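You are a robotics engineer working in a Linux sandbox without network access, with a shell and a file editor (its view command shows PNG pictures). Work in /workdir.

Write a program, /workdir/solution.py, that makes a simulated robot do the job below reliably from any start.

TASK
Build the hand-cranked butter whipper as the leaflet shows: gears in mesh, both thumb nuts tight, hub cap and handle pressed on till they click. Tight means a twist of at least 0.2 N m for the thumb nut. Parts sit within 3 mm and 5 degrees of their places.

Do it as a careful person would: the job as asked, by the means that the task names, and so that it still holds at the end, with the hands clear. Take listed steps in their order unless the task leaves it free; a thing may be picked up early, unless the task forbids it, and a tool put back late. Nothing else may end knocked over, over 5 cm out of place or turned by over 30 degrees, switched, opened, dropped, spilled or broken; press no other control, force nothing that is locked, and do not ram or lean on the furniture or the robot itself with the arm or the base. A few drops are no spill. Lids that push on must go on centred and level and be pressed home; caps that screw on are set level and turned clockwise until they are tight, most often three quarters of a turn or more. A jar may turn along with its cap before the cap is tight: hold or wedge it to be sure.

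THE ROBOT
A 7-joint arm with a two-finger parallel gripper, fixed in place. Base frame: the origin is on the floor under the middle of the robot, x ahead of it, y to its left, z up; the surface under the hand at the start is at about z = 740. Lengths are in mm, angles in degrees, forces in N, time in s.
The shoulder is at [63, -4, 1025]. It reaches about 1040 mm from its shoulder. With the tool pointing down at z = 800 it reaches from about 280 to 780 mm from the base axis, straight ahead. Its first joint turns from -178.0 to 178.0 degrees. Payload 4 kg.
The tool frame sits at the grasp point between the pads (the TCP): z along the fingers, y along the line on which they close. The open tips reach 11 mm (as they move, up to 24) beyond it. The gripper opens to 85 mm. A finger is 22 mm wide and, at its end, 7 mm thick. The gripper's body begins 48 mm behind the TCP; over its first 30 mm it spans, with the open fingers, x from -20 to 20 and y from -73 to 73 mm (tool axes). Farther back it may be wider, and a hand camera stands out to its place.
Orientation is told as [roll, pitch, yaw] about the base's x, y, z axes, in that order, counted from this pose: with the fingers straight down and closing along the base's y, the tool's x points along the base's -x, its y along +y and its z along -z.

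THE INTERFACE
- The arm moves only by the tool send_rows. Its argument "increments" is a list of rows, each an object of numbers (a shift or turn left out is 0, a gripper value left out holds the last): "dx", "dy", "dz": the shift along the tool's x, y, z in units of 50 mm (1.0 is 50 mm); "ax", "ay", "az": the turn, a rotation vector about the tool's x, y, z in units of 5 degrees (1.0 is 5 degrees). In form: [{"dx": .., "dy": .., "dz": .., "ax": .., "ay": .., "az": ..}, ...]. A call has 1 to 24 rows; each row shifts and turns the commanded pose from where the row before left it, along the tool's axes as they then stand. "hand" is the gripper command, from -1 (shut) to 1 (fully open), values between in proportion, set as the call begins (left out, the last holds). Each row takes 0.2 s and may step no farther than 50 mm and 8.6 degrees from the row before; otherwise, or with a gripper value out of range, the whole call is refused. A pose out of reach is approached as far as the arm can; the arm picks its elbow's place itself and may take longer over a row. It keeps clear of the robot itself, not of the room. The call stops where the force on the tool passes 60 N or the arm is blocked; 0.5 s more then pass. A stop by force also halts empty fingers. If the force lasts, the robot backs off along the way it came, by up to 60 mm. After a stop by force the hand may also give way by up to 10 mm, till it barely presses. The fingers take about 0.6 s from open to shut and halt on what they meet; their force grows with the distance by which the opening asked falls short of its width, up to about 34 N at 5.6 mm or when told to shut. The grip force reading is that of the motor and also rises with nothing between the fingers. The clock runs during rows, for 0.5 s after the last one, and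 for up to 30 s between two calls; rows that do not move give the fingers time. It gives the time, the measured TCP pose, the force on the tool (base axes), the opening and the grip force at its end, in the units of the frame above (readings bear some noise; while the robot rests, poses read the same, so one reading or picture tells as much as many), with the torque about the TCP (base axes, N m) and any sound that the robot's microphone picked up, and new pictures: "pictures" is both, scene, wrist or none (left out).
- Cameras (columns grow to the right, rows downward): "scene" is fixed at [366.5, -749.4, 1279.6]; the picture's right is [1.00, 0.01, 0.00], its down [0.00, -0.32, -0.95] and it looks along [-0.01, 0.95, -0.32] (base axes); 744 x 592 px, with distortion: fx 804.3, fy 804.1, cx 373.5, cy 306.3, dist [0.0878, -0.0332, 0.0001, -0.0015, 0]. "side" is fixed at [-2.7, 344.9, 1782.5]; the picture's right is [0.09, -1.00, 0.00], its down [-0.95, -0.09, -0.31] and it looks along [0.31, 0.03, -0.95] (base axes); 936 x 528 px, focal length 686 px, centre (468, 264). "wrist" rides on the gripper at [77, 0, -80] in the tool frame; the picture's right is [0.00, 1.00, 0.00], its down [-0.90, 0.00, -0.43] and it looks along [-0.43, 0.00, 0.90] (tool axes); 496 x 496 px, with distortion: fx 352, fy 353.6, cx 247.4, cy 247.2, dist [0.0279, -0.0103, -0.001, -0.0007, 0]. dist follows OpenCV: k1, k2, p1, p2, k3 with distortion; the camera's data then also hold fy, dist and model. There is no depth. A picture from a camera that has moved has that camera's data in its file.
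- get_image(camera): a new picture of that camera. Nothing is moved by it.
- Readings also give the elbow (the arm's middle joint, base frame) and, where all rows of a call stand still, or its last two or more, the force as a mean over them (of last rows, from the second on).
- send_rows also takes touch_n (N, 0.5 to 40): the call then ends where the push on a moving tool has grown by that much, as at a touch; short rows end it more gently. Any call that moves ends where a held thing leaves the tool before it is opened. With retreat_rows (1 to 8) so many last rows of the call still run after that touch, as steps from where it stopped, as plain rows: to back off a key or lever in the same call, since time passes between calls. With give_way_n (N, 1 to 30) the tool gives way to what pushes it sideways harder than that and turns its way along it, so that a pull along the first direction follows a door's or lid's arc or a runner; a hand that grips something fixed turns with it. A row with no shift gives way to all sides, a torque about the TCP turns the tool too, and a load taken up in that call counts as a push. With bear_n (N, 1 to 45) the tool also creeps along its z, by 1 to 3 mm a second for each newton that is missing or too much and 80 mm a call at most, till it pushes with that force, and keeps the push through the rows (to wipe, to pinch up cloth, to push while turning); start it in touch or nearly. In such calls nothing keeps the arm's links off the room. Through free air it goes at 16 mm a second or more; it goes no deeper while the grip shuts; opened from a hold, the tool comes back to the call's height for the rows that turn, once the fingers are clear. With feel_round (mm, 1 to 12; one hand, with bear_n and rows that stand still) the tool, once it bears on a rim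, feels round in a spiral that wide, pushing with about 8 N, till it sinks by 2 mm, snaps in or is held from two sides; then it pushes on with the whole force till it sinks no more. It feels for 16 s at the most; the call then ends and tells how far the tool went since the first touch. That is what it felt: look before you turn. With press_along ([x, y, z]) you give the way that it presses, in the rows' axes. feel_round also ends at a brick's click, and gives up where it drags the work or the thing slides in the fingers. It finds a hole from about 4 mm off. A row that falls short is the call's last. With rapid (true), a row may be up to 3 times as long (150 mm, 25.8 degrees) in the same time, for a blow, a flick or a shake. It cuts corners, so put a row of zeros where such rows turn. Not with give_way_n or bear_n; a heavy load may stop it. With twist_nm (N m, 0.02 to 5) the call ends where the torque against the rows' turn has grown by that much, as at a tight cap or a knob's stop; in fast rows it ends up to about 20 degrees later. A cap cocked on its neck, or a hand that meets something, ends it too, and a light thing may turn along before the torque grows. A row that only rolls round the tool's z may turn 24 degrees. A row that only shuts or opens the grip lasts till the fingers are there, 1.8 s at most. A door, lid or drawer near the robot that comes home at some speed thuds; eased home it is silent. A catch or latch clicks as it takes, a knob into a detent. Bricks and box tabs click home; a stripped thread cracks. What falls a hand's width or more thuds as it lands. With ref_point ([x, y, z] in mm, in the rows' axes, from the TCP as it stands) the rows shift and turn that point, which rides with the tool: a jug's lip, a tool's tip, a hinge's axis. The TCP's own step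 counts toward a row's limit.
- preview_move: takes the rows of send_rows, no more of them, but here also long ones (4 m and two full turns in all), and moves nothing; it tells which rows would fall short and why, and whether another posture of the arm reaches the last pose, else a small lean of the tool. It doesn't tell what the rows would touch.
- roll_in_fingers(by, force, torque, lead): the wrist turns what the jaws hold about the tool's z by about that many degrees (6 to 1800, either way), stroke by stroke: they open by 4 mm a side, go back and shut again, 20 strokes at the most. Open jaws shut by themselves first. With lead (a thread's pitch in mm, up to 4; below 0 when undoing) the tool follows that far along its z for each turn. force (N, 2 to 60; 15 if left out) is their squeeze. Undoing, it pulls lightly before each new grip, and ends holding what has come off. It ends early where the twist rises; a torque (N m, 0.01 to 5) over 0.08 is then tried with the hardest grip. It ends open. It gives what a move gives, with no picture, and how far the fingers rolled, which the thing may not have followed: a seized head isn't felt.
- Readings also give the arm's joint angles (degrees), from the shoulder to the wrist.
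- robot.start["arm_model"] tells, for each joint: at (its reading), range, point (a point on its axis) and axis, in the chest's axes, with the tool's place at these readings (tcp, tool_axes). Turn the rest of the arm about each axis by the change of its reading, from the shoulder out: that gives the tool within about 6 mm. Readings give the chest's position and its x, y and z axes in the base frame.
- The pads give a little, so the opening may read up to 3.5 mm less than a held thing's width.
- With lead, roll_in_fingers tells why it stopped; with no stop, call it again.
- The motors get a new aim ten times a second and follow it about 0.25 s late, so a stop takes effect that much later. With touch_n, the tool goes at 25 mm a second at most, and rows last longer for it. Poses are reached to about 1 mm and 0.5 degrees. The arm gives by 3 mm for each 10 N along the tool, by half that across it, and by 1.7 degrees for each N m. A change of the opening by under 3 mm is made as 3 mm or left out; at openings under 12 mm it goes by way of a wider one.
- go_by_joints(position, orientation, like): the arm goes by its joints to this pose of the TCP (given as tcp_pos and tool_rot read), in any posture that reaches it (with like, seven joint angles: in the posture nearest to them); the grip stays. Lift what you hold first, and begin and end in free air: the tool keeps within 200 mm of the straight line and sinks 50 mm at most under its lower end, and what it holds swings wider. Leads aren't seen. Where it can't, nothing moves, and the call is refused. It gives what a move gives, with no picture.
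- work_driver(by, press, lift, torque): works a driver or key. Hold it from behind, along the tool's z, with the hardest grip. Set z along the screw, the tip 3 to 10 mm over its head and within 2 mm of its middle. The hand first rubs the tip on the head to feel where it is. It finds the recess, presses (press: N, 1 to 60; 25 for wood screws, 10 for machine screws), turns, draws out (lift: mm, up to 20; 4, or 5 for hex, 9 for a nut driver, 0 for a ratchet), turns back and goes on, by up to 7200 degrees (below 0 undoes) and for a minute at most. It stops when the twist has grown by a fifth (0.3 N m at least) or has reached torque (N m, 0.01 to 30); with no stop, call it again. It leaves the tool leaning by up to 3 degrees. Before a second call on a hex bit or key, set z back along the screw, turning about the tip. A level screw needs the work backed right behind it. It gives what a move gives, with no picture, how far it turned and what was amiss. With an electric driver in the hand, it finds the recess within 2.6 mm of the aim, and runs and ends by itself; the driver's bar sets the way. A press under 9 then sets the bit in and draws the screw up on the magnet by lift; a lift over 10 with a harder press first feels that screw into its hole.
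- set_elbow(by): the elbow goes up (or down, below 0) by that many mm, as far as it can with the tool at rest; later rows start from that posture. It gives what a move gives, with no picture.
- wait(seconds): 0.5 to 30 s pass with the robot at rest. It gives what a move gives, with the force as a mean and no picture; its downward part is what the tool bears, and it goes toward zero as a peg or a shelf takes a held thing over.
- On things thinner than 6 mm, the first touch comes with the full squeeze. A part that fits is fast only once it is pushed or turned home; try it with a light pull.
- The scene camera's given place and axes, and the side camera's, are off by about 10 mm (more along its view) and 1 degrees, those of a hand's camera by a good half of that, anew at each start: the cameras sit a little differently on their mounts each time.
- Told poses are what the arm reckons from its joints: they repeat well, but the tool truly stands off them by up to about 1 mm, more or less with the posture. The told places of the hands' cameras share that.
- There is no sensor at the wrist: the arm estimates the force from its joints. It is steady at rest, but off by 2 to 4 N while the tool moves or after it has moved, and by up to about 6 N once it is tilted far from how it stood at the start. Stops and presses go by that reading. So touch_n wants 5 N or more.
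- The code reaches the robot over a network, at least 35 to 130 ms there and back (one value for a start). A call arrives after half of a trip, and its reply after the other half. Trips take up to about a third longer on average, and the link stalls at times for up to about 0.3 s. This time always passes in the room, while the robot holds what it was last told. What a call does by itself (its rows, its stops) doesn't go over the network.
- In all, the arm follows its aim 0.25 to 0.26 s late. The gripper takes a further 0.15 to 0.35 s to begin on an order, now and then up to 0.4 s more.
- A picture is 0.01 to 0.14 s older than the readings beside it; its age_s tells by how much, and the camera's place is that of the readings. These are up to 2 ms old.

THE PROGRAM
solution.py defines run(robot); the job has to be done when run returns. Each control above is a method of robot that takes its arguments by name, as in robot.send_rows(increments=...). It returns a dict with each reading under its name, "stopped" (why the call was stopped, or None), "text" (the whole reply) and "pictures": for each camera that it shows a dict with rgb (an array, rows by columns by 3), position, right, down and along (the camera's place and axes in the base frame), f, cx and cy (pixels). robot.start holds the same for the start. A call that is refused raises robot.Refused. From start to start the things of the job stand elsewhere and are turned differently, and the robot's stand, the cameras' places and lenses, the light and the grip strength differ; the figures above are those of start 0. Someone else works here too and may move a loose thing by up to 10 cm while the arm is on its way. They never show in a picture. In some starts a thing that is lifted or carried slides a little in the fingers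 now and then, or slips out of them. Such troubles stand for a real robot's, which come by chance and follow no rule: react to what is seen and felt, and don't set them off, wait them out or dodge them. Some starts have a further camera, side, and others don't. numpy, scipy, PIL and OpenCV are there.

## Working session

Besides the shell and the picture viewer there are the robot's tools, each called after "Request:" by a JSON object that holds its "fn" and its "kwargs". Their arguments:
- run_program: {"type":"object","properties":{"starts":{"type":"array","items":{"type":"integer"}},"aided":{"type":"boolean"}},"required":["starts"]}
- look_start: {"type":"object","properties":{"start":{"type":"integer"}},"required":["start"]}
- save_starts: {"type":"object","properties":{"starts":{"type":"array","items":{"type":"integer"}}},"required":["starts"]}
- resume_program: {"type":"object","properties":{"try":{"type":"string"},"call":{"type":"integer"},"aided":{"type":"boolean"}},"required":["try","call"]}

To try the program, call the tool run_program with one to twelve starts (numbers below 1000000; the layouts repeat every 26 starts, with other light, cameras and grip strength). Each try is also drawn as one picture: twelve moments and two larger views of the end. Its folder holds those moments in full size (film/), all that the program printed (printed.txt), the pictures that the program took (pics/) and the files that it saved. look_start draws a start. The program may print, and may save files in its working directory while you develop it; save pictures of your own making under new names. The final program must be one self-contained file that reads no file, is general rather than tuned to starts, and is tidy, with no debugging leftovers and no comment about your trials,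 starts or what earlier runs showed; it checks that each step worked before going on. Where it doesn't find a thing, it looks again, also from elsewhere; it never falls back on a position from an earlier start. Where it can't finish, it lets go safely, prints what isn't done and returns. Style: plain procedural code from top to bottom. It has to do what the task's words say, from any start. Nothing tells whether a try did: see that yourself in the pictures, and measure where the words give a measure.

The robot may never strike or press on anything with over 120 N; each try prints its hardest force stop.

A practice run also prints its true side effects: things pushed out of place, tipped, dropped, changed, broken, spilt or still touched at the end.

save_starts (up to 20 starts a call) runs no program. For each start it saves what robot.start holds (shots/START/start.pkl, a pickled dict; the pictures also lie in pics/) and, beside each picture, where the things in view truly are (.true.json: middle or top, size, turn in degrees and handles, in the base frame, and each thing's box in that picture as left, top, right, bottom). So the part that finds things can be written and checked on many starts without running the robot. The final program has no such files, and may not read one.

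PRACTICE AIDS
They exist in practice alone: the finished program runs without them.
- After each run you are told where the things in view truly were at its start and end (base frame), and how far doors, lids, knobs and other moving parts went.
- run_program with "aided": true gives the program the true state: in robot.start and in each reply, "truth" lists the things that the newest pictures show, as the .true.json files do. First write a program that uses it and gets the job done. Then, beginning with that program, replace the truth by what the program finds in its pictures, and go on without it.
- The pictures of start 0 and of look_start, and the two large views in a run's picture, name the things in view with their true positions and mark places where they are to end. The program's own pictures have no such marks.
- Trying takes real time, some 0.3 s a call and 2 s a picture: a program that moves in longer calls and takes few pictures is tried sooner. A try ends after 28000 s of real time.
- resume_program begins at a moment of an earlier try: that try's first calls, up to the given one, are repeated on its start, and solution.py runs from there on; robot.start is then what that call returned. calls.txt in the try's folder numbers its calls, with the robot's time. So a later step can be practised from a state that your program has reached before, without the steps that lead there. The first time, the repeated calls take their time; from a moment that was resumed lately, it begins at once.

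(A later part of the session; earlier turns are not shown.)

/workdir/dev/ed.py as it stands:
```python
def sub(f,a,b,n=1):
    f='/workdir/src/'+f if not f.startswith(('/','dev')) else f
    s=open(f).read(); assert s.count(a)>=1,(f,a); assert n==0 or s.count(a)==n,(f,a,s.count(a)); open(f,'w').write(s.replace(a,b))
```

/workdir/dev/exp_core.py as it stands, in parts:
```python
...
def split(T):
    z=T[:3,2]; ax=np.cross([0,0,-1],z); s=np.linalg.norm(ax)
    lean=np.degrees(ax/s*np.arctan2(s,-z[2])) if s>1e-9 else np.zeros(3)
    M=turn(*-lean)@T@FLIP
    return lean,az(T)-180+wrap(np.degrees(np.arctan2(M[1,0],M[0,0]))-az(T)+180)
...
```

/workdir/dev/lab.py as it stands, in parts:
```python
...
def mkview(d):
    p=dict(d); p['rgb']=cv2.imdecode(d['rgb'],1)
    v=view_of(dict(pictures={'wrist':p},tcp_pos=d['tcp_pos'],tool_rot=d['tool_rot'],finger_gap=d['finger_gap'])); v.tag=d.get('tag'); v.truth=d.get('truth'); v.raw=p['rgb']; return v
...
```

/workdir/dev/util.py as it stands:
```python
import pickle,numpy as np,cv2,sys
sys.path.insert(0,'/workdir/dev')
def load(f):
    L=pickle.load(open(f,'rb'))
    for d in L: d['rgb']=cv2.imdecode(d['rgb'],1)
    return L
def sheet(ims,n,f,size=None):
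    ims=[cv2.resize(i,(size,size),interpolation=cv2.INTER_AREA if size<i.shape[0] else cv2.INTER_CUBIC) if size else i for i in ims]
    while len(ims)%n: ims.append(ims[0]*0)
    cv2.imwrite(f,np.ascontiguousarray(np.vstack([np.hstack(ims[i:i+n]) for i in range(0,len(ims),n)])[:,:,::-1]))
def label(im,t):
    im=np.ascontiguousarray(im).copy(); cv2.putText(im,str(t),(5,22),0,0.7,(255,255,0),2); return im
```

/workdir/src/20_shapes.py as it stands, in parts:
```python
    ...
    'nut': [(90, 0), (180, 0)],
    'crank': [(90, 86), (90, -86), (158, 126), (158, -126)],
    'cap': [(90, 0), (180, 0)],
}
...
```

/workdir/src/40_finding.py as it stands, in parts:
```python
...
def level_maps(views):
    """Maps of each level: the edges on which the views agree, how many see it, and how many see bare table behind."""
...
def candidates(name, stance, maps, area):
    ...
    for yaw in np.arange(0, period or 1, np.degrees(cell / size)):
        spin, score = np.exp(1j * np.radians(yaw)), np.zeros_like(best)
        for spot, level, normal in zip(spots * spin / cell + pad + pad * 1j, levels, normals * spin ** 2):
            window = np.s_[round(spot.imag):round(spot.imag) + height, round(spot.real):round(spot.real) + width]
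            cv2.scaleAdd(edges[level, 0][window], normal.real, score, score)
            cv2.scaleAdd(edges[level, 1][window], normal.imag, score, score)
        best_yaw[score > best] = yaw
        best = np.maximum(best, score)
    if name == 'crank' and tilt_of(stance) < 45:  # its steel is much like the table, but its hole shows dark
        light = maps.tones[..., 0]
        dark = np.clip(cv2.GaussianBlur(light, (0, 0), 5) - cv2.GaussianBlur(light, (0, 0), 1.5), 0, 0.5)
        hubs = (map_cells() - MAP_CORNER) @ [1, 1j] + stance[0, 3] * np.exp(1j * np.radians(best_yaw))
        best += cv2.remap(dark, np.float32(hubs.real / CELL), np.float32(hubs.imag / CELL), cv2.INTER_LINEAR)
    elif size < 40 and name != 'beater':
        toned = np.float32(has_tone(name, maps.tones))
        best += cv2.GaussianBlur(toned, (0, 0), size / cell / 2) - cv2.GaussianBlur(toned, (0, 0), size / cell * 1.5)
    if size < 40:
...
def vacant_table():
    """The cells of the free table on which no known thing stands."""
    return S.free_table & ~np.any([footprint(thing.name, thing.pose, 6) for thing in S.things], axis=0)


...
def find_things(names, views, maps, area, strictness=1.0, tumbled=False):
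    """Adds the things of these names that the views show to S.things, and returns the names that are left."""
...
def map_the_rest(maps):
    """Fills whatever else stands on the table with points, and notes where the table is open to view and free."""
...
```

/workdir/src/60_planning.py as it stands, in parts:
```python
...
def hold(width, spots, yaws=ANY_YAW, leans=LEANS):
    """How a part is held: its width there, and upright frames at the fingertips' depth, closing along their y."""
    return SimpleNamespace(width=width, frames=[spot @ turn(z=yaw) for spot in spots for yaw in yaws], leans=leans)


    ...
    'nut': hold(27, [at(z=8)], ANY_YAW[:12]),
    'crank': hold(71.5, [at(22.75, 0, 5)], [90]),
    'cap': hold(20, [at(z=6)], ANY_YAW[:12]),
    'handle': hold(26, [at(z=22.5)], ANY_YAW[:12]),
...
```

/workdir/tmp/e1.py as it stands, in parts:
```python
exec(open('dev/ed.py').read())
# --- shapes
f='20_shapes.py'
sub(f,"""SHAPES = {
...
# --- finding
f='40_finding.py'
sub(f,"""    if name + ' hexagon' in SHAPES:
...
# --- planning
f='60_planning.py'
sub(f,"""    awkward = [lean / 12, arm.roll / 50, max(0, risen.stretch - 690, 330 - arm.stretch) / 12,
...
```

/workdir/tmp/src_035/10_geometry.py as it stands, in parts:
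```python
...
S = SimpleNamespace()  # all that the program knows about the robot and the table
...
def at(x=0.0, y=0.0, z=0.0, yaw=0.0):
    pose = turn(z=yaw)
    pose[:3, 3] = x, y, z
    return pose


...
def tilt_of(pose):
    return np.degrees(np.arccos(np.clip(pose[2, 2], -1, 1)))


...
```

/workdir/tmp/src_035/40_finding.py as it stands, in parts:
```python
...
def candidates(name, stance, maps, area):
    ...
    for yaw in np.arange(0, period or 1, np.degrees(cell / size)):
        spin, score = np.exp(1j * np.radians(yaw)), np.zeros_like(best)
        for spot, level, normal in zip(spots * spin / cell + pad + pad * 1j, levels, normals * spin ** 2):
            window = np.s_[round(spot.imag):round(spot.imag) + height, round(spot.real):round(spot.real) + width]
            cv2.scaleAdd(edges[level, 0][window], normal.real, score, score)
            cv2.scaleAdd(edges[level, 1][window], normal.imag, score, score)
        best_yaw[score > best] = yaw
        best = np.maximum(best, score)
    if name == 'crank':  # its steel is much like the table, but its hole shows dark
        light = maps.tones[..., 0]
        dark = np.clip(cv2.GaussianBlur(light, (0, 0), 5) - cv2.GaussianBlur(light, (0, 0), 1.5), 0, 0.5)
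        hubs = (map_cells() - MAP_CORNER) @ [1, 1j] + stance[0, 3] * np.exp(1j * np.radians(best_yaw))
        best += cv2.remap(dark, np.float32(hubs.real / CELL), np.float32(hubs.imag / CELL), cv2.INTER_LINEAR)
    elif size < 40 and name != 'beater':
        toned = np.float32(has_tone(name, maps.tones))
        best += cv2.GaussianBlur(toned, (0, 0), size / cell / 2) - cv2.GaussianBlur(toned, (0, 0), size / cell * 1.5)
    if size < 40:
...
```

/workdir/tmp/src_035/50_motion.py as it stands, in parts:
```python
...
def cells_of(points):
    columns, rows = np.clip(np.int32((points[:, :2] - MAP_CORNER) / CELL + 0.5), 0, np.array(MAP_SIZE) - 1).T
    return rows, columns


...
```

```bash
cd /workdir && cat src/85_setting.py; cat dev/build.sh; cat dev/wrap.py
```

```text
# ---------------------------------------------------------------- setting a part on

def step_of(name, host, spot, z, entry, period=0, mate=None, twist=0, rise=0):
    """A part goes to a spot of its host, z over the table and entry mm below where it first meets what takes it.

    It fits at every period degrees (0: at any turn) from the turn of its mate, or else of its host; where it
    sticks, it is tried twist degrees further. It is lined up rise mm over its seat.
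    """
    return SimpleNamespace(name=name, host=host, spot=spot, z=z, entry=entry, period=period, mate=mate, twist=twist,
                           rise=rise or entry + 14)


STEPS = [
    step_of('bowl', 'base', (0, 0), 14, 5, rise=30),
    step_of('beater', 'bowl', (0, 0), 20, 17, rise=72),
    step_of('lid', 'base', (0, 0), 84, 50, 180),
    step_of('pinion', 'lid', (0, 0), 90, 10, 60, 'beater', 10, rise=38),
    step_of('blue gear', 'lid', BLUE_XY, 90.3, 25, 360 / 24, 'pinion', 2.5),
    step_of('red gear', 'lid', (RED_X, 0), 103, 21, 360 / 28, 'blue gear', 2.2),
    step_of('sleeve', 'base', (-POST_X, 0), 90, 44),
    step_of('sleeve', 'base', (POST_X, 0), 90, 44),
    step_of('bar', 'base', (0, 0), 116, 41, 360),
    step_of('nut', 'base', (-POST_X, 0), 129.3, 4.7),
    step_of('nut', 'base', (POST_X, 0), 129.3, 4.7, rise=30),
    step_of('crank', 'red gear', (0, 0), 138.5, 19, 60, twist=3),
    step_of('cap', 'red gear', (0, 0), 150.5, 6.5),
    step_of('handle', 'crank', (CRANK_LENGTH, 0, 24), 147.5, 14),
]
PRESSED = ('cap', 'handle')
DROOP = at(9) @ turn(y=3.6) @ at(-9)  # the crank tips over the edge of the hub until it rests on the nut


def built(name):
    return next(thing for thing in S.things if thing.name == name and thing.built)


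def seats(step):
    """The poses in which the step's part fits, each with a cost."""
    x, y = (built(step.host).pose @ at(*step.spot))[:2, 3]
    mate = built(step.mate or step.host).pose
    yaw = yaw_of(mate) if step.period else 0
    if step.name in ('blue gear', 'red gear'):  # a gap faces a tooth of the mate's twelve
        towards = np.degrees(np.arctan2(y - mate[1, 3], x - mate[0, 3]))
        yaw = towards + 180 + (0.5 - (yaw - towards) / 30) * step.period
    poses = [at(x, y, TABLE + step.z, yaw + angle) for angle in np.arange(0, 359, step.period or 15)]
    off_line = [wrap(yaw_of(pose) - yaw_of(S.base.pose)) for pose in poses]
    if step.name == 'lid':  # the crank's side should be within easy reach
        return [(pose, (max(0, radius(pose @ at(POST_X)) - 640) / 6) ** 2) for pose in poses]
    if step.name == 'red gear':  # its hexagon should let the crank lie along the bar
        return [(pose, abs(wrap(off, 60)) / 3) for pose, off in zip(poses, off_line)]
    return [(pose, 0) for pose, off in zip(poses, off_line) if step.name != 'crank' or abs(off) <= 30]


def shift_whipper(change):
    for thing in S.things:
        if thing.built:
            thing.pose = change @ thing.pose


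def fit_whipper(view, spread, spans):
    """How far all that is built has moved as one, and the share of its edges that the view bears out."""
    parts = [thing for thing in S.things if thing.built]
    edges = [(view, visible_edges(view, SHAPES[part.name], part.pose, screens(part))) for part in parts]
    eye, rests = inv(camera_of(view)) @ S.base.pose, [inv(S.base.pose) @ part.pose for part in parts]
    values, share = adjust(lambda v: edges, lambda v: [eye @ at(*v) @ rest for rest in rests],
                           [spread, spread, 0, 0.7 * spread], spans)
    return S.base.pose @ at(*values) @ inv(S.base.pose), share


def inspect_whipper():
    """Looks straight down on the whipper with the empty hand and measures where it stands. Returns the view."""
    for attempt in range(3):
        view, = look_from([vantage(azimuth(S.base.pose), radius(S.base.pose) - 30, TABLE + 225)])
        change, share = fit_whipper(view, 3, COARSE)
        if share < 0.45:
            change, share = best_of([(change, share), fit_whipper(view, 10, (20, 16, 12, 10) + COARSE)])
        dbg('  whipper', view.index, share, (change @ S.base.pose - S.base.pose)[:3, 3], yaw_of(change))
        if share > 0.33:
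            shift_whipper(change)
            return view
        rough = spot_base(sweep(7 * attempt))
        if rough is not None:
            rough = rough @ turn(z=180 * (abs(wrap(yaw_of(rough) - yaw_of(S.base.pose))) > 90))
            shift_whipper(rough @ inv(S.base.pose))
    raise Missing('the whipper is nowhere to be seen')


def line_up(step, seat, height):
    """Holds the part over its seat and looks at both. Returns the seat as the picture shows it."""
    above = raised(seat @ inv(S.held.grip), height)
    view = look(carrying(above) if apart(above, S.aim) > 10 else [within_reach(pose) for pose in line(S.aim, above, 15)])
    check_grip(view)
    change, share = fit_whipper(view, 0.05, FINE)
    moved, better = fit_whipper(view, 3, COARSE)
    dbg('  whipper', share, (change @ seat - seat)[:2, 3], yaw_of(change), 'free', better, (moved @ seat - seat)[:2, 3], yaw_of(moved))
    if max(share, better) < 0.15:
        raise Trouble('the whipper is no longer where it was')
    shift_whipper(moved if better > max(share + 0.15, 0.45) else change)
    seat = min([pose for pose, _ in seats(step)], key=lambda pose: abs(wrap(yaw_of(pose) - yaw_of(seat))))
    dbg('  off', (S.held.pose - seat)[:3, 3], rotvec(S.held.pose @ inv(seat)))
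    return seat


def set_on(step, seat):
    """Lowers the held part on to its seat, feeling round for the way in where it stops short."""
    seat = line_up(step, seat, step.rise)
    left = step.entry
    for attempt in range(13):
        outside = left > step.entry - 4
        if attempt % 4 == 1 and outside:
            seat = line_up(step, seat, step.entry + 5)
        elif attempt:
            send(upwards(4))
        stray = ring(max(0, attempt - 1) ** 0.5 * (0.8 if outside else 0.3), 137.5 * attempt)[0]
        tried = at(*stray) @ seat @ turn(z=step.twist * (0, 1, -1, 2, -2, 3)[attempt % 6])
        left = lower(tried @ inv(S.held.grip), 6 + attempt // 3)
        dbg('  lowered', attempt, 'left', left, (S.tool @ S.held.grip - tried)[:2, 3], S.reply['contact_force'])
        if left < 2 or step.name in PRESSED and left < step.entry - 5:
            return tried
    raise Trouble('it does not go on')


def check_seated(thing):
    """Makes sure that the part sits where it was let go, and measures how it and the gears have settled."""
    view, seat = inspect_whipper(), thing.pose
    pose, share = fit(thing.name, seat, [view], [1, 1, 2, 0, 0, 3], screens(thing), COARSE)
    dbg('  seated', share, (pose - seat)[:3, 3], wrap(yaw_of(pose) - yaw_of(seat)))
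    if (share < 0.3 or apart(pose, seat) > 4) and search(thing.name, thing):
        raise Trouble('it has fallen off')
    thing.built = True
    for part in S.things:
        if part is thing or part.built and part.name in ('lid', 'pinion', 'blue gear', 'red gear', 'crank'):
            spread = 0.7 if part is thing else 0.1
            turns = range(-9, 10, 3) if part.name == 'crank' else [0]  # its edges are easily taken for the bar's
            pose, share = best_of(fit(part.name, spun(part.pose, angle, part.pose), [view], [spread, spread, 0, 0, 0, 3],
                                      screens(part)) for angle in turns)
            if share > 0.3:
                part.pose = pose


def fit_part(step):
    """Brings the step's part from the table to its seat. Returns the part."""
    seat = fetch(step.name, seats(step), step.rise)
    thing, S.heard = S.held, ''
    try:
        thing.pose = set_on(step, seat)
    except Trouble:
        if S.held or apart(S.tool @ thing.grip, seat) > 3:
            raise
        thing.pose, thing.lost = seat, False  # it has slipped out right over its seat
    if step.name == 'crank' and S.held:
        angle = wrap(yaw_of(S.base.pose) - yaw_of(thing.pose))
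        send(circling(at_level(S.aim, S.tool), angle, thing.pose, 0))
        thing.pose = spun(thing.pose, angle, thing.pose) @ DROOP
    let_go()
    check_seated(thing)
    if step.name == 'lid' and abs(wrap(yaw_of(thing.pose) - yaw_of(S.base.pose))) > 90:
        S.base.pose = S.base.pose @ turn(z=180)
    return thing


# ---------------------------------------------------------------- screwing and pressing

PITCH = 1.25
NUT_SEAT = TABLE + 122
NUT_GAP = 36
FIRM_GRIP = 34


def circling(tool, angle, pivot, climb, pace=15):
    """Poses that carry the tool round the pivot's vertical, at most pace degrees apart."""
    count = int(np.ceil(max(abs(angle), 1) / (pace if tilt_of(tool) > 179.5 else min(pace, 8))))
    return [raised(spun(tool, angle * k / count, pivot), climb * k / count) for k in range(1, count + 1)]


def choose_stroke(nut):
    """The tool's pose at the start of a stroke on the seated nut, and how far it can turn from there."""
    obstacles, hand = obstacles_of([thing for thing in S.things if thing is not nut]), hand_points(NUT_GAP)
    frame, options = at(*nut.pose[:2, 3], NUT_SEAT + 3, azimuth(nut.pose) + 180), []
    for lean in (0, 8, 16, 24):
        tools = [tool_at(frame @ turn(z=angle), lean) for angle in range(120, -121, -15)]
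        costs = [lean / 2 + strain(tool, 12) + crowding(obstacles, tool, hand) for tool in tools]
        for first in range(len(tools)):
            for count in range(3, min(13, len(tools) - first)):
                options.append((200 / count + max(costs[first:first + count + 1]), tools[first], 15 * count))
    dbg('  stroke plan', [(c, 180 - tilt_of(t), arm_for(t).roll, s) for c, t, s in [min(options, key=lambda option: option[0])]][0])
    return min(options, key=lambda option: option[0])[1:]


def stroke(nut, start, span, pace=15, **guards):
    """Grips the nut, turns it clockwise, lets go and turns back. Returns how far it went, and whether it resisted."""
    set_gap(0)
    if abs(S.reply['finger_gap'] - HOLDS['nut'].width) > 2.5:
        raise Trouble('the fingers did not close on the nut')
    S.squeeze, height = S.reply['grasp_force'], nut.pose[2, 3] - NUT_SEAT
    resisted = not send(circling(S.aim, -span, nut.pose, -min(height, PITCH * span / 360) - 0.3, pace), **guards)
    turned = wrap(yaw_of(start) - yaw_of(S.tool) - 90) + 90
    dbg('  stroke', resisted, turned, 'z', (S.tool - raised(start, height))[:3, 3], S.reply['contact_force'], S.squeeze, S.reply['finger_gap'], S.reply['clock'])
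    height = max(0, height - PITCH * turned / 360)
    nut.pose = at(*nut.pose[:2, 3], NUT_SEAT + height)
    set_gap(NUT_GAP)
    S.aim, again = at_level(S.aim, S.tool), raised(start, height)
    back = wrap(yaw_of(start) - yaw_of(S.aim) - 90) + 90
    send(circling(S.aim, back, nut.pose, again[2, 3] - S.aim[2, 3]) + [again])
    return turned, resisted


def tighten(nut):
    """Turns a nut down its thread until it resists twice, and then as hard as the pads hold."""
    start, span = choose_stroke(nut)
    first = raised(start, nut.pose[2, 3] - NUT_SEAT)
    send(route(raised(first, 12)), NUT_GAP)
    if lower(first, 7, 0) > 2.5:
        raise Trouble('the fingers did not get round the nut')
    left, stops = (nut.pose[2, 3] - NUT_SEAT) / PITCH * 360 + 60, 0
    while stops < 2 and left > -1200:
        turned, resisted = stroke(nut, start, span, twist_nm=0.25)
        left -= max(turned, 30)
        stops = stops + 1 if resisted and turned < 40 and left < 0 else 0
    stroke(nut, start, 45)
    for _ in range(round(FIRM_GRIP - S.squeeze)):  # weak fingers slip early; a lasting twist draws the nut further on
        stroke(nut, start, 45, pace=2)
    go_up()
    view, seat = inspect_whipper(), at(*nut.pose[:2, 3], NUT_SEAT)
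    pose = best_of(fit('nut', raised(seat, z), [view], [0.2, 0.2, 2, 0, 0, 0], screens(nut)) for z in (0, 3, 7))[0]
    dbg('  nut down', stops, int(2162 - left), (pose - seat)[:3, 3])
    nut.pose = seat
    if pose[2, 3] > NUT_SEAT + 3:
        nut.pose = pose
        raise Trouble('the nut has not gone down')


def clicked():
    return max(S.heard.rfind('snap'), S.heard.rfind('click')) > S.heard.rfind('pop')


def press_home(thing):
    """Presses on a part's top with the shut fingers until it clicks."""
    top = raised(thing.pose, height_of(thing.name))
    frame = at(*top[:3, 3], azimuth(top) + 180)
    obstacles, hand = obstacles_of([other for other in S.things if other is not thing]), hand_points(0)
    goal = min([frame @ turn(z=yaw) @ DOWN @ turn(y=lean) @ at(z=-fingertip(0))
                for lean in (0, 4, 8, 12, 16) for yaw in range(-90, 91, 30)],
               key=lambda tool: strain(tool, 12) + crowding(obstacles, tool, hand))
    send(route(raised(goal, 12)), 0)
    lower(goal, beyond=5)
    touching = S.aim
    for _ in range(8):
        if clicked() or abs(S.reply['contact_force'][2]) > 40:
            break
        send(line(S.aim, raised(S.aim, -4), 1.5))
        dbg('  press', (S.tool - goal)[:3, 3], S.reply['contact_force'])
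    send(line(S.aim, raised(touching, 10), 8))
    go_up()
    check_seated(thing)
    if not clicked():
        raise Trouble('it did not click')


# ---------------------------------------------------------------- the job

def back_off():
    """Leaves the hand empty and clear of everything."""
    if S.held:
        put_down(S.held.home)
    elif overhead(S.aim)[2, 3] > S.aim[2, 3] + 1:
        let_go()


def persist(name, action, subject):
    """Does an action, and after trouble backs off, looks at the whipper and tries again."""
    for attempt in range(6):
        try:
            if attempt:
                back_off()
                if S.shunned:
                    take_normal_posture()
                inspect_whipper()
            return action(subject)
        except Missing:
            raise
        except Trouble as trouble:
            print(f'{name}: {trouble}')
            dbg('TROUBLE', name, trouble)
    raise Trouble(f'no way with the {name}')


def build(step):
    S.shunned = []
    thing = persist(step.name, fit_part, step)
    if step.name == 'nut':
        persist(step.name, tighten, thing)
    if step.name in PRESSED:
        persist(step.name, press_home, thing)


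def run(robot):
    S.robot, S.held, S.heard, S.things, S.camera_places = robot, None, '', [], []
    S.mount, S.calibrated, S.tried_in_vain, S.shunned = np.eye(4), False, [], []
    note(robot.start)
    S.aim = S.tool
    todo = list(STEPS)
    try:
        take_normal_posture()
        survey_table()
        while todo:
            build(todo[0])
            todo.pop(0)
    except (Trouble, robot.Refused) as trouble:
        print(f'Stopped ({trouble}). Not done:', ', '.join(step.name for step in todo))
        with suppress(Trouble, robot.Refused):
            back_off()
#!/bin/bash
# dev/build.sh [final | extra dev files...]
cd /workdir
if [ "$1" = final ]; then cat src/*.py | grep -v '^ *dbg(' > solution.py; else cat src/*.py "$@" dev/wrap.py > solution.py; fi
python -m py_compile solution.py && wc -l solution.py


# ================================================================ DEV ONLY
import pickle, time, traceback
np.set_printoptions(precision=1, suppress=True, linewidth=170)
DEV = SimpleNamespace(shots=[], trace=[], n=0, truth=[], log=open('log.txt', 'w'), t0=time.time())
NAMES={'whipper base':'base','whipper bowl':'bowl','geared lid':'lid','bridge bar':'bar','wire beater':'beater','brass pinion':'pinion','blue double gear':'blue gear','red crank gear':'red gear','crank arm':'crank','black spacer sleeve':'sleeve','thumb nut':'nut','black hub cap':'cap','wooden crank handle':'handle','whipper leaflet':'leaflet'}
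def dbg(*a):
    print(DEV.n, *[round(float(x), 2) if isinstance(x, (float, np.floating)) else x for x in a], file=DEV.log, flush=True)
_note, _look, _run = note, look, run
def note(reply):
    DEV.n += 1
    if reply.get('truth'): DEV.truth = reply['truth']
    if reply.get('stopped') and "row's line" not in reply['stopped'] and 'torque grew' not in reply['stopped']: dbg('   STOPPED', reply['stopped'][:110])
    if 'out of reach' in reply['text']: dbg('   REACH', [l for l in reply['text'].split('\n') if 'reach' in l][0][:150], reply['tcp_pos'], reply['joint angles'])
    if reply.get('heard'): dbg('   heard', reply['heard'])
    DEV.trace.append({k: reply.get(k) for k in ('clock', 'tcp_pos', 'tool_rot', 'joint angles', 'contact_force', 'ft_torque', 'finger_gap', 'grasp_force', 'stopped')})
    _note(reply)
def look(poses=(), gap=None):
    v = _look(poses, gap); r = S.reply
    d = {k: r[k] for k in ('tcp_pos', 'tool_rot', 'finger_gap', 'joint angles')}; d.update(r['pictures']['wrist'])
    d.update(tag=f'c{DEV.n}', truth=r.get('truth'), tool=v.tool, mount=S.mount, held=(S.held.name, S.held.grip) if S.held else None,
             things=[(t.name, t.pose, t.built) for t in S.things])
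    d['rgb'] = cv2.imencode('.png', d['rgb'])[1]; DEV.shots.append(d); v.index = len(DEV.shots) - 1
    return v
def run(robot):
    DEV.n = -1
    try:
        _run(robot)
        if any(t.name == 'handle' and t.built for t in S.things): side_views()
    except Exception: print(traceback.format_exc()[-1500:])
    finally:
        pickle.dump(DEV.trace, open('trace.pkl', 'wb')); pickle.dump(DEV.shots, open('shots.pkl', 'wb')); print('calls', DEV.n, 'pics', len(DEV.shots), 'real', round(time.time() - DEV.t0), 'clock', S.reply['clock'])
_build = build
def build(step):
    k = [i for i, s in enumerate(ALL_STEPS) if s is step][0]
    state = {a: b for a, b in vars(S).items() if a not in ('robot', 'reply')}
    pickle.dump((k, state), open(f'state_{DEV.n}.pkl', 'wb')); dbg('==== STEP', k, step.name, 'clock', S.reply['clock'])
    _build(step)
ALL_STEPS = list(STEPS)
def side_views():
    c = built('crank').pose @ at(25, 0, 5); ob = obstacles_of(S.things); dbg('==== SIDE', len(DEV.shots))
    for side in (90, -90):
        P = [at(*c[:3, 3], yaw_of(c) + side + d) @ DOWN @ turn(y=lean) @ at(z=-75) for lean in (-35, -20) for d in (-20, 0, 20)]
        cost = lambda p: strain(p, 40) + crowding(ob, p, hand_points(85))
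        p = min(P, key=cost)
        if cost(p) < 100: look(route(p), 85)
    go_up()
```

```bash
cd /workdir && cat tmp/t6.py && cat tmp/p1.py && cat tmp/s6.py && cat tmp/s12.py && ls runs | tail -60
```

```text
exec(open('/workdir/dev/lab.py').read())
INV={v:k for k,v in NAMES.items()}
def getv(L,k):
    v=mkview(L[k]); v.tool=L[k]['tool']; return v
last=None
for job in sys.argv[1:]:
    r,name,k0,*n=job.split(':'); k0=int(k0); n=int(n[0]) if n else 3
    if r!=last:
        last=r; L=pickle.load(open(f'runs/{r}/shots.pkl','rb'))
        vars(S).update(pickle.load(open(sorted(glob.glob(f'runs/{r}/state_*.pkl'),key=lambda f:int(f.split('_')[-1][:-4]))[0],'rb'))[1])
        S.things=[SimpleNamespace(name=a,pose=p,built=b,lost=False) for a,p,b in L[19]['things']]; S.base=S.things[0]
        map_the_rest(level_maps([getv(L,k) for k in range(14)]))
    S.things=[SimpleNamespace(name=a,pose=p,built=b,lost=False) for a,p,b in L[k0]['things']]; S.base=S.things[0]; S.tried_in_vain=[]
    V=[getv(L,k) for k in range(k0,k0+n)]; maps=level_maps(V); t0=time.time()
    T={(tuple(t['centre']),t.get('tilt',0)) for v in V for t in v.truth if t['name']==INV[name]}
    area=vacant_table()&(maps.seen[0]>1.5); rows=[]; _settle=globals().setdefault('_settle',settle)
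    def settle(n,p,W,*a):
        q,s=_settle(n,p,W,*a); rows.append((s-doubt(n,q),q,'T' if tilt_of(q)>45 else 'U')); return q,s
    things=list(S.things); left=find_things([name],V,maps,area,1.0,True)
    txt=''; nf=0; nt=0
    for s,p,kd in sorted(rows,key=lambda a:-a[0]):
        c=apply(p,SHAPES[name].skin).mean(0)
        true=any(norm(c[:2]-t[0][:2])<20 for t in T)
        if true and nt<3: txt+=f' TRUE {s:.2f} t{tilt_of(p):.0f}'; nt+=1
        if not true and nf<2 and not any(overlapping(name,p,t) for t in things): txt+=f' false{kd} {s:.2f} {c[:2].round()}'; nf+=1
    print(job,'true',[t[1] for t in T],'least',KINDS[name].least,txt,'=>',None if left else (S.things[-1].pose[:2,3].round(),round(tilt_of(S.things[-1].pose))),[t.name for t in S.things if t.lost],f'{time.time()-t0:.0f}s',flush=True)
exec(open('/workdir/dev/lab.py').read())
sys.path.insert(0,'/workdir/tmp'); from tr import truth
LOG=[]
def dbg(*a): LOG.append(a)
def audit(poses,name):
    rows=rows_for(poses); t=''
    st=max(50*norm([r['dx'],r['dy'],r['dz']]) for r in rows); an=max(5*norm([r['ax'],r['ay'],r['az']]) for r in rows)
    if st>49 or an>8.5: t+=f' ROW{st:.0f}/{an:.1f}'
    pts=hand_points(S.held.gap if S.held else 40)
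    if S.held: pts=np.vstack([pts,apply(S.held.grip,SHAPES[S.held.name].skin[::10])])
    tree=obstacles_of([x for x in S.things if x is not S.held]); c=[tree.query(apply(p,pts),distance_upper_bound=30)[0].min() for p in poses]
    A=[arm_for(p) for p in poses]
    if min(c[:-3] or [99])<6: t+=f' clear{min(c[:-3]):.0f}'
    if max(abs(a.roll) for a in A)>172: t+=' roll%.0f'%max(abs(a.roll) for a in A)
    if max(a.bend for a in A)>115: t+=' bend%.0f'%max(a.bend for a in A)
    if min(a.stretch for a in A)<270 or max(a.stretch for a in A)>731: t+=' stretch'
    if len(poses)>70: t+=f' n{len(poses)}'
    return f' <{name}{t}>' if t else ''
def move(p,rise):
    th=p.thing; above=raised(th.pose@p.grasp,ABOVE_PART); t=audit(route(above),th.name+' go')
    S.aim=raised(th.pose@p.grasp,35); S.held=th; th.grip=inv(p.grasp); th.gap=p.width
    P=carrying(raised(p.seat@p.grasp,rise)); t+=audit(P,th.name); H.append((len(P),np.mean([(q@th.grip)[2,3]-TABLE for q in P]),max((q@th.grip)[2,3]-TABLE for q in P)))
    S.held=None; S.aim=vantage(azimuth(S.base.pose), radius(S.base.pose) - 30, TABLE + 225); th.pose=p.seat; S.aim=within_reach(S.aim)
    return t
for s in map(int,sys.argv[1:]):
    T=[(NAMES[t['name']],true_pose(t)) for t in truth(s) if t['name'] in NAMES]; H=[]
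    S.things=[SimpleNamespace(name=n,pose=p@at(0,-90,2) if n=='leaflet' else p,built=n=='base',lost=False) for n,p in T]; S.held=None
    S.base=built('base'); S.foreign=cKDTree([[0,0,0]]); S.aim=vantage(0,400); txt=''; t0=time.time(); S.free_table=np.ones(MAP_SIZE[::-1],bool)
    for st in STEPS:
        P=[choose_grasp(t,seats(st),st.rise) for t in S.things if t.name==st.name and not t.built]
        if not P:
            txt+=f' {st.name}:none'; S.things.append(SimpleNamespace(name=st.name,pose=seats(st)[0][0],built=True)); continue
        p=min(P,key=lambda p:p.cost)
        if p.cost>150:
            t1=time.time(); d=choose_grasp(p.thing,stopovers(p),25); txt+=f' [{st.name} {p.cost:.0f} detour {d.cost:.0f} tilt{tilt_of(d.seat):.0f} {time.time()-t1:.0f}s]'
            txt+=move(d,25); p=choose_grasp(p.thing,seats(st),st.rise)
        if p.cost>70: txt+=f" [{st.name} {p.cost:.0f}]"
        if st.name=='handle' or max(abs(arm_for(q@p.grasp).twist) for q in (p.thing.pose,p.seat))>80: txt+=' {'+st.name+f' {p.cost:.0f} '+' -> '.join('l%.0f t%.0f b%.0f r%.0f'%(180-tilt_of(q@p.grasp),a.twist,a.bend,a.roll) for q in (p.thing.pose,p.seat) for a in [arm_for(q@p.grasp)])+'}'
        txt+=move(p,st.rise); p.thing.built=True
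        if st.name=='lid' and abs(wrap(yaw_of(p.seat)-yaw_of(S.base.pose)))>90: S.base.pose=S.base.pose@turn(z=180)
        if st.name=='nut': p.thing.pose=raised(p.seat,-7.3)
    print(s%26,txt,np.mean(H,0).round(),flush=True)
exec(open('/workdir/dev/lab.py').read())
ims=[]
for f in sys.argv[1:]:
    A=load_run(f)[:19]; V=A[:14]; t0=time.time(); T=truths(A[:19])
    S.mount=np.eye(4); S.calibrated=False; S.things=[]
    base,sh=calib(A); S.calibrated=True
    S.base=SimpleNamespace(name='base',pose=base,built=True,lost=False); S.things=[S.base]
    S.table_tone=table_tone(V,base)
    maps=level_maps(V); S.table=table_in(maps)
    left=find_things([s.name for s in STEPS]+['leaflet'],V,maps,S.table); txt=''
    for t in S.things:
        c=[p for n,p in T if n==t.name]
        if not c: txt+=f' [{t.name}?]'; continue
        p=min(c,key=lambda p:apart(p,t.pose)); d=apart(p,t.pose); per=180 if t.name=='base' else KINDS[t.name].period if t.name!='red gear' else 12.857
        dy=wrap(yaw_of(p)-yaw_of(t.pose),per) if per else np.degrees(np.arccos(min(1,p[:3,2]@t.pose[:3,2])))
        if d>(12 if t.name=='leaflet' else 2.5) or abs(dy)>4 or abs(p[2,3]-t.pose[2,3])>3: txt+=f' [{t.name} d{d:.0f} dz{t.pose[2,3]-p[2,3]:.0f} yaw{dy:.0f}]'
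    map_the_rest(maps); F=S.foreign.data
    print(f,round(sh,2),'left',left,txt,f'{time.time()-t0:.0f}s',flush=True)
    pickle.dump({k:v for k,v in vars(S).items()},open(f'tmp/S{f.split("start")[1]}.pkl','wb'))
    im=sum(from_above(v,v.rgb*v.clear[...,None],TABLE) for v in V)/np.maximum(maps.seen[0],.01)[...,None]; im=np.ascontiguousarray(im.clip(0,255).astype(np.uint8))
    for p in F: cv2.circle(im,tuple(np.int32((p[:2]-MAP_CORNER)/2).tolist()),1,(int((p[2]-740)*2.3),0,255-int((p[2]-740)*2.3)),-1)
    for t in S.things: cv2.drawContours(im,cv2.findContours(np.uint8(footprint(t.name,t.pose)),0,1)[0],-1,(255,255,0),1)
    cv2.drawContours(im,cv2.findContours(np.uint8(S.table),0,1)[0],-1,(0,255,0),1)
    s=f.split('start')[1]; cv2.imwrite(f'tmp/map{s}.png',label(im[::-1].copy(),s)[:,:,::-1])
import resource; print('maxrss MB',resource.getrusage(resource.RUSAGE_SELF).ru_maxrss//1024)
exec(open('/workdir/dev/lab.py').read())
for f in sys.argv[1:]:
    A=load_run(f)[:19]; V=A[:14]; T=truths(A[:19]); t0=time.time()
    S.mount=np.eye(4); S.calibrated=False; S.things=[]
    base,sh=calib(A); S.calibrated=True
    S.table_tone=table_tone(V,base); maps=level_maps(V); S.table=table_in(maps); txt=[]
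    far=agreement('base',base,V)
    for name in KINDS:
        if name in('base','leaflet'): continue
        P=[p for n,p in T if n==name]; tr=[]; fa=[]
        for st in KINDS[name].stances:
          for k,(p,sc) in enumerate(candidates(name,st,maps,S.table)):
            W=[v for v in V if len(tones_at(v,apply(p,SHAPES[name].skin[::200])))]
            d0=min(apart(p,t) for t in P) if P else 99
            if W and coloured_like(name,p,W):
                q,s=settle(name,p,W); d=min(apart(q,t)+9*(abs(tilt_of(q)-tilt_of(t))>45) for t in P) if P else 99
                other=min(apart(q,t) for n,t in T)<30
                (tr if d<4 else [] if other else fa).append((round(float(s),2),len(W),k,round(sc,2),tilt_of(q)>45,q[:2,3].round()))
            elif d0<4 and tilt_of(p)<45: txt.append(f'({name} colour)')
        tr.sort(reverse=True,key=lambda a:a[0]); fa.sort(reverse=True,key=lambda a:a[0])
        txt.append(f"{name[:4]} "+'/'.join(f'{a[0]:.2f}' for a in tr[:len(P)])+(f" F{fa[0][0]:.2f}v{fa[0][1]}{'L'*int(fa[0][4])}" if fa and fa[0][0]>.25 else '')+(' MISSING' if len(tr)<len(P) else ''))
    print(f.split('start')[1],f'base {sh:.2f} {far:.2f}',' | '.join(txt),flush=True)
020_start0
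021_start0
022_start0
023_start42
023_start43
023_start44
023_start45
024_start0
025_start0
026_start0
027_start0
028_start0
029_start0
030_start63
030_start64
030_start73
030_start74
030_start76
030_start77
031_start100
031_start102
031_start103
031_start79
031_start83
031_start87
031_start89
031_start90
032_start106
032_start108
032_start111
032_start116
032_start117
032_start118
032_start123
032_start127
033_start102
034_start102
035_start133
035_start136
035_start138
035_start140
035_start145
035_start146
035_start147
035_start148
036_start102
037_start102
038_start150
038_start151
038_start152
038_start153
038_start154
038_start155
038_start156
038_start157
039_start154
040_start160
040_start161
040_start162
040_start163
```

```bash
cd /workdir && python - <<'E'
exec(open('dev/ed.py').read())
sub('20_shapes.py',"    'crank': [(90, 86), (90, -86), (158, 126), (158, -126)],\n","")
sub('60_planning.py',"    'crank': hold(71.5, [at(22.75, 0, 5)], [90]),\n","")
sub('40_finding.py',"if name == 'crank' and tilt_of(stance) < 45:  # its","if name == 'crank':  # its")
E
dev/build.sh; grep -n -B6 "found again" runs/031_start{83,87,89,103}/log.txt runs/032_start{108,111,116,117}/log.txt runs/035_start{133,146,147,148}/log.txt runs/038_start{150,151,154,156}/log.txt | grep -E "found again|confirm|grip|around" | cut -c1-170 | awk '/found again/{print prev; print} {prev=$0}'
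```

```text
1763 solution.py
runs/031_start83/log.txt-90-107   confirm sleeve 57 0.06 [ 1.3  1.7 -0. ] 0.0
runs/031_start83/log.txt:93:113 found again sleeve [145.7 432.1 739.9] from [192.2 378.4 739.8]
runs/031_start87/log.txt-16-33   confirm beater 24 0.01 [-0.9  1.1  0. ] 0.69
runs/031_start87/log.txt:19:39 found again beater [372.4 717.8 739.6] from [357.7 638.3 739.8]
runs/031_start89/log.txt-49-65   confirm blue gear 39 0.07 [ 1.6 -1.8  0. ] 14.34
runs/031_start89/log.txt:52:71 found again blue gear [487.7 478.5 740.3] from [463.6 536.1 739.9]
runs/031_start103/log.txt-196-319   grip 89 0.8 [0.  0.2 0.7] [ 0.  -0.6 -1.3] gap 25.2
runs/031_start103/log.txt:200:326 found again handle [466.4 465.2 753. ] from [425.2 334.  789. ]
runs/031_start103/log.txt:200:326 found again handle [466.4 465.2 753. ] from [425.2 334.  789. ]
runs/032_start108/log.txt:169:313 found again crank [166.7 704.8 740.1] from [336.3 609.7 740. ]
runs/032_start111/log.txt-16-31   confirm beater 24 0.06 [ 2.1 -1.5  0. ] 65.01
runs/032_start111/log.txt:19:37 found again beater [218.3 665.6 740. ] from [213.8 715.8 739.7]
runs/032_start116/log.txt-83-114   confirm sleeve 68 0.0 [0. 0. 0.] 0.0
runs/032_start116/log.txt:86:120 found again sleeve [353.9 326.7 739.8] from [370.  386.9 739.5]
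runs/032_start116/log.txt-208-343   confirm handle 111 0.15 [ 2.1  3.4 -0. ] -1.61
runs/032_start116/log.txt:211:349 found again handle [694.2  16.6 753. ] from [687.2   5.3 753. ]
runs/032_start117/log.txt-135-210   confirm nut 70 0.0 [-0.6 -0.5  0. ] 0.0
runs/032_start117/log.txt:138:216 found again nut [441.1 506.1 740. ] from [382.6 533.1 740.1]
runs/035_start133/log.txt-5-21   confirm bowl 19 0.03 [ 0.   0.5 -0. ] 0.0
runs/035_start133/log.txt:8:27 found again bowl [ -2.6 612.8 739.9] from [ 41.  557.2 740.2]
runs/035_start146/log.txt-191-306   grip 81 0.72 [ 0.2 -0.6 -0.1] [0.1 0.  0.3] gap 28.1
runs/035_start146/log.txt:195:313 found again crank [444.6 430.2 739.9] from [464.2 379.5 775.6]
runs/035_start147/log.txt-54-70   confirm blue gear 40 0.01 [ 1.8  0.3 -0. ] 19.1
runs/035_start147/log.txt:57:76 found again blue gear [573.  393.3 740.3] from [482.2 419.9 739.9]
runs/035_start148/log.txt-74-92   around 50 left -0.47 0.04 [-0.4  0.5 -0. ] [-0.   0.2  0.1]
runs/035_start148/log.txt:77:98 found again sleeve [363.4 438.3 739.8] from [314.4 418.5 739.6]
runs/038_start150/log.txt-5-20   confirm bowl 19 0.03 [ 1.9 -1.   0. ] 0.0
runs/038_start150/log.txt:8:26 found again bowl [125.7 649.  739.8] from [169.  606.3 739.9]
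runs/038_start150/log.txt-130-156   grip 76 0.76 [ 0.1  0.2 -0.1] [ 0.  -0.9  0. ] gap 20.0
runs/038_start150/log.txt:135:164 found again cap [485.5 441.  740.1] from [627.8 355.2 774.9]
runs/038_start150/log.txt-139-170   grip 83 0.78 [ 0.1  0.3 -0.1] [ 0.  -0.4  0. ] gap 20.0
runs/038_start150/log.txt:144:178 found again cap [488.1 444.5 739.8] from [484.8 440.7 774.2]
runs/038_start150/log.txt-148-184   grip 90 0.83 [ 0.1  0.3 -0.1] [ 0.  -0.5 -0. ] gap 20.0
runs/038_start150/log.txt:152:192 found again cap [570.7 348.5 740.1] from [487.4 444.5 774.4]
runs/038_start150/log.txt-172-217   grip 103 0.77 [1.  0.1 0.3] [ 0.   0.3 -0.3] gap 25.5
runs/038_start150/log.txt:177:225 found again handle [517.7 460.1 752.9] from [392.3 321.  786.9]
runs/038_start150/log.txt-181-231   grip 110 0.63 [-0.3  0.2  0. ] [ 0.  -0.1  0.2] gap 25.3
runs/038_start150/log.txt:186:239 found again handle [421.3 357.9 753. ] from [517.6 460.7 787.3]
runs/038_start150/log.txt-190-245   grip 117 0.65 [0.8 0.1 0.3] [ 0.  -0.  -0.1] gap 25.5
runs/038_start150/log.txt:195:253 found again handle [417.3 406.8 740. ] from [423.1 356.  787.6]
runs/038_start151/log.txt-63-83   grip 46 0.69 [0.  0.2 0. ] [ 0.1 -0.3 -0. ] gap 18.0
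runs/038_start151/log.txt:68:91 found again red gear [700.6 210.5 740.1] from [718.7 202.5 775.5]
runs/038_start151/log.txt-72-97   grip 53 0.7 [-0.   0.2  0.2] [-0.2  0.1 -0.1] gap 17.2
runs/038_start151/log.txt:76:105 found again red gear [702.7 211.1 740. ] from [700.5 210.3 775.2]
runs/038_start151/log.txt-91-122   grip 65 0.91 [ 0.2  0.2 -0. ] [ 0.  -0.7 -0. ] gap 16.8
runs/038_start151/log.txt:95:130 found again sleeve [605.5 112.9 739.8] from [606.4  76.4 774.5]
runs/038_start154/log.txt-98-118   grip 61 0.68 [-0.  -0.4 -0.1] [ 0.3 -0.2  0. ] gap 28.1
runs/038_start154/log.txt:102:126 found again bar [618.5 404.9 739.9] from [719.  337.4 786.6]
runs/038_start154/log.txt-106-132   grip 68 0.71 [ 0.1 -0.4  0.7] [-0.1 -0.2 -0.2] gap 28.1
runs/038_start154/log.txt:110:140 found again bar [459.4 393.2 739.6] from [617.2 404.8 775.3]
runs/038_start154/log.txt-126-157   grip 80 0.61 [ 0.2 -0.2  0. ] [-0.1 -0.8 -0. ] gap 26.4
runs/038_start154/log.txt:131:165 found again nut [624.2 428.6 739.6] from [567.3 359.1 775.6]
runs/038_start154/log.txt-135-171   grip 87 0.59 [ 0.2 -0.3  0. ] [-0.  -1.1 -0. ] gap 26.9
runs/038_start154/log.txt:139:179 found again nut [453.9 229.9 739.9] from [449.3 204.4 774.9]
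runs/038_start154/log.txt-155-197   grip 99 0.45 [ 0.1 -0.3 -0.1] [ 0.1  0.9 -0. ] gap 26.9
runs/038_start154/log.txt:159:205 found again nut [593.9 440.9 739.7] from [626.3 429.7 774.4]
runs/038_start156/log.txt-46-64   grip 37 0.68 [ 0.1  0.3 -0. ] [0.1 0.5 0. ] gap 26.9
runs/038_start156/log.txt:50:72 found again pinion [408.6 499.3 740.1] from [409.2 498.2 774.9]
runs/038_start156/log.txt-55-78   grip 44 0.69 [ 0.1  0.4 -0.1] [-0.1  0.5  0.6] gap 26.9
runs/038_start156/log.txt:60:86 found again pinion [373.1 516.5 740. ] from [407.9 499.  775. ]
runs/038_start156/log.txt-87-116   grip 58 0.78 [0.6 0.4 0.2] [ 0.2  0.1 -0. ] gap 26.9
runs/038_start156/log.txt:91:123 found again blue gear [296.1 366.5 739.7] from [286.7 359.9 774.5]
```

```bash
cd /workdir && cat dev/lab.py && cat > tmp/t8.py <<'E'
exec(open('/workdir/dev/lab.py').read())
import re
def getv(L,k):
    v=mkview(L[k]); v.tool=L[k]['tool']; return v
for r in sys.argv[1:]:
    L=pickle.load(open(f'runs/{r}/shots.pkl','rb'))
    vars(S).update(pickle.load(open(sorted(glob.glob(f'runs/{r}/state_*.pkl'),key=lambda f:int(f.split('_')[-1][:-4]))[0],'rb'))[1])
    S.things=[SimpleNamespace(name=a,pose=p,built=b,lost=False) for a,p,b in L[19]['things']]; S.base=S.things[0]
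    map_the_rest(level_maps([getv(L,k) for k in range(14)]))
    for line_ in open(f'runs/{r}/log.txt'):
        m=re.match(r'(\d+) found again ([a-z ]+) \[([^\]]*)\]',line_)
        if not m: continue
        n,name,pos=int(m[1]),m[2],np.array(m[3].split(),float)
        k1=max(k for k,s in enumerate(L) if int(s['tag'][1:])<=n); k0=k1-2
        S.things=[SimpleNamespace(name=a,pose=p,built=b,lost=False) for a,p,b in L[k0]['things']]; S.base=S.things[0]; S.tried_in_vain=[]
        V=[getv(L,k) for k in range(k0,k1+1)]; t0=time.time(); maps=level_maps(V)
        area=vacant_table()&(maps.seen[0]>1.5)
        left=find_things([name],V,maps,area,1.0,True)
        print(r,name,k0,pos,'=>','NOT FOUND, area %s'%area[cells_of(pos[None])] if left else ('d %.1f tilt %.0f'%(norm(S.things[-1].pose[:2,3]-pos[:2]),tilt_of(S.things[-1].pose))),[t.name for t in S.things if t.lost],f'{time.time()-t0:.0f}s',flush=True)
E
(python tmp/t8.py 031_start{83,87,89,103} 032_start{108,111,116,117} 035_start133 > tmp/o0.txt 2>&1 &); timeout 570 python tmp/t8.py 035_start{146,147,148} 038_start{150,151,154,156} > tmp/o1.txt 2>&1; cat tmp/o0.txt tmp/o1.txt
```

```text
import sys,glob,pickle,time; sys.path.insert(0,'/workdir/dev')
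for f in sorted(glob.glob('/workdir/src/*.py')): exec(compile(open(f).read(),f,'exec'))
from util import sheet,label
np.set_printoptions(precision=2,suppress=True,linewidth=170)
def mkview(d):
    p=dict(d); p['rgb']=cv2.imdecode(d['rgb'],1)
    v=view_of(dict(pictures={'wrist':p},tcp_pos=d['tcp_pos'],tool_rot=d['tool_rot'],finger_gap=d['finger_gap'])); v.tag=d.get('tag'); v.truth=d.get('truth'); v.raw=p['rgb']; return v
def views(f):
    L=pickle.load(open(f,'rb'))
    if isinstance(L,dict): L=L['shots']
    return [mkview(d) for d in L]
def overlay(v,items,others=(),z=3,size=None,centre=None,fingers=False):
    im=cv2.resize(np.clip(255*(v.rgb/255)**0.8,0,255).astype(np.uint8),None,fx=z,fy=z,interpolation=cv2.INTER_CUBIC); allp=[]
    for form,pose in items:
        rows=visible_edges(v,SHAPES[form] if isinstance(form,str) else form,pose,others)
        px=project(v,apply(inv(camera_of(v))@pose,rows[:,:3])); allp.append(px)
        for p,w in zip(px,rows[:,9]): cv2.circle(im,tuple(np.round(((p+0.5)*z-0.5)*16).astype(int).tolist()),14,(0,255,255) if w>0.8 else (255,0,255),-1,cv2.LINE_AA,4)
    if fingers:
        u,w=np.meshgrid(np.arange(496),np.arange(496)); d=np.stack([(u-v.lens[0,2])/v.lens[0,0],(w-v.lens[1,2])/v.lens[1,1],u*0+1.],-1).reshape(-1,3)*400
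        m=behind_fingers(v,apply(camera_of(v),d),0).reshape(496,496).astype(np.uint8)
        cv2.drawContours(im,cv2.findContours(cv2.resize(m,None,fx=z,fy=z),cv2.RETR_LIST,cv2.CHAIN_APPROX_NONE)[0],-1,(255,255,0),1)
    if size:
        allp=np.vstack(allp) if allp else np.zeros((0,2))
        c=(np.array(centre) if centre is not None else (allp.min(0)+allp.max(0))/2 if len(allp) else np.array([248,248]))*z
        im=cv2.getRectSubPix(im,(size,size),(float(round(c[0]))-.5,float(round(c[1]))-.5))
    return im
S.tried_in_vain=[]
NAMES={'whipper base':'base','whipper bowl':'bowl','geared lid':'lid','bridge bar':'bar','wire beater':'beater','brass pinion':'pinion','blue double gear':'blue gear','red crank gear':'red gear','crank arm':'crank','black spacer sleeve':'sleeve','thumb nut':'nut','black hub cap':'cap','wooden crank handle':'handle','whipper leaflet':'leaflet'}
def true_pose(t):
    n=NAMES[t['name']]; c=t['centre']; z=c[2]-t['size'][2]/2
    if n=='handle' and t['tilt']>45: return at(c[0],c[1],c[2]-13,t['yaw'])@ON_SIDE
    if abs(z-740)<1: z=740
    P=at(c[0],c[1],z,t['yaw'])
    return P@at(-22) if n=='crank' else P@at(4,0) if n=='beater' else P
X0=nudge([1.7,-0.79,10.75,-0.61,-0.54,0.14])
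def load_run(d):
    L=pickle.load(open(d+'/shots.pkl','rb')); V=[]
    for x in L:
        v=mkview(x); v.tool=x['tool']; v.mount=x['mount']; v.held=x['held']; v.things=x['things']; v.joints=x['joint angles']; V.append(v)
    return V
def truths(V):
    T=[]
    for v in V:
        for t in v.truth or []:
            if t['name'] in NAMES and not any(o['name']==t['name'] and o['centre']==t['centre'] for o in T): T.append(t)
    return [(NAMES[t['name']],true_pose(t)@at(0,-90*(t['name']=='whipper leaflet'))) for t in T]
def dbg(*a): pass
S.shunned=[]
def calib(A):
    S.mount=np.eye(4); S.calibrated=False; S.things=[]; views=A[14:19]; base=spot_base(views)
    base = fit_mount(views, base, [6, 6, 6, 0.6, 0.6, 0.6, 8, 8, 0, 4], (16, 12, 10, 8, 6, 5))
    for used in (views, A[:19], A[:19]): base = fit_mount(used, base)
    S.calibrated=True
    return base,min(agreement('base', base, [view]) for view in views)
031_start83 sleeve 59 [145.7 432.1 739.9] => d 0.0 tilt 0 [] 4s
031_start87 beater 26 [372.4 717.8 739.6] => d 0.0 tilt 0 [] 7s
031_start89 blue gear 41 [487.7 478.5 740.3] => d 0.0 tilt 0 [] 18s
031_start103 handle 91 [466.4 465.2 753. ] => d 0.1 tilt 90 [] 4s
032_start108 crank 104 [166.7 704.8 740.1] => NOT FOUND, area [False] [] 6s
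032_start111 beater 26 [218.3 665.6 740. ] => d 0.0 tilt 0 [] 6s
032_start116 sleeve 70 [353.9 326.7 739.8] => d 0.0 tilt 0 [] 3s
032_start116 handle 113 [694.2  16.6 753. ] => d 0.0 tilt 90 [] 4s
032_start117 nut 72 [441.1 506.1 740. ] => d 0.0 tilt 0 [] 5s
035_start133 bowl 21 [ -2.6 612.8 739.9] => d 0.0 tilt 0 [] 2s
035_start146 crank 83 [444.6 430.2 739.9] => d 0.1 tilt 0 [] 5s
035_start147 blue gear 42 [573.  393.3 740.3] => d 0.0 tilt 0 [] 18s
035_start148 sleeve 52 [363.4 438.3 739.8] => d 0.1 tilt 0 [] 3s
038_start150 bowl 21 [125.7 649.  739.8] => d 0.0 tilt 0 [] 2s
038_start150 cap 78 [485.5 441.  740.1] => d 0.0 tilt 0 [] 4s
038_start150 cap 85 [488.1 444.5 739.8] => d 0.1 tilt 0 [] 4s
038_start150 cap 92 [570.7 348.5 740.1] => d 0.0 tilt 0 [] 4s
038_start150 handle 105 [517.7 460.1 752.9] => d 0.0 tilt 90 [] 4s
038_start150 handle 112 [421.3 357.9 753. ] => d 0.1 tilt 90 [] 4s
038_start150 handle 119 [417.3 406.8 740. ] => d 0.1 tilt 0 [] 4s
038_start151 red gear 48 [700.6 210.5 740.1] => d 0.0 tilt 0 [] 8s
038_start151 red gear 55 [702.7 211.1 740. ] => d 0.0 tilt 0 [] 9s
038_start151 sleeve 67 [605.5 112.9 739.8] => d 0.0 tilt 0 [] 3s
038_start154 bar 63 [618.5 404.9 739.9] => d 0.0 tilt 4 [] 3s
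038_start154 bar 70 [459.4 393.2 739.6] => d 0.0 tilt 3 [] 2s
038_start154 nut 82 [624.2 428.6 739.6] => d 0.1 tilt 0 [] 5s
038_start154 nut 89 [453.9 229.9 739.9] => d 0.1 tilt 0 [] 4s
038_start154 nut 101 [593.9 440.9 739.7] => d 0.2 tilt 0 [] 5s
038_start156 pinion 39 [408.6 499.3 740.1] => d 0.0 tilt 0 [] 4s
038_start156 pinion 46 [373.1 516.5 740. ] => d 0.0 tilt 0 [] 3s
038_start156 blue gear 60 [296.1 366.5 739.7] => d 0.1 tilt 0 [] 18s
```

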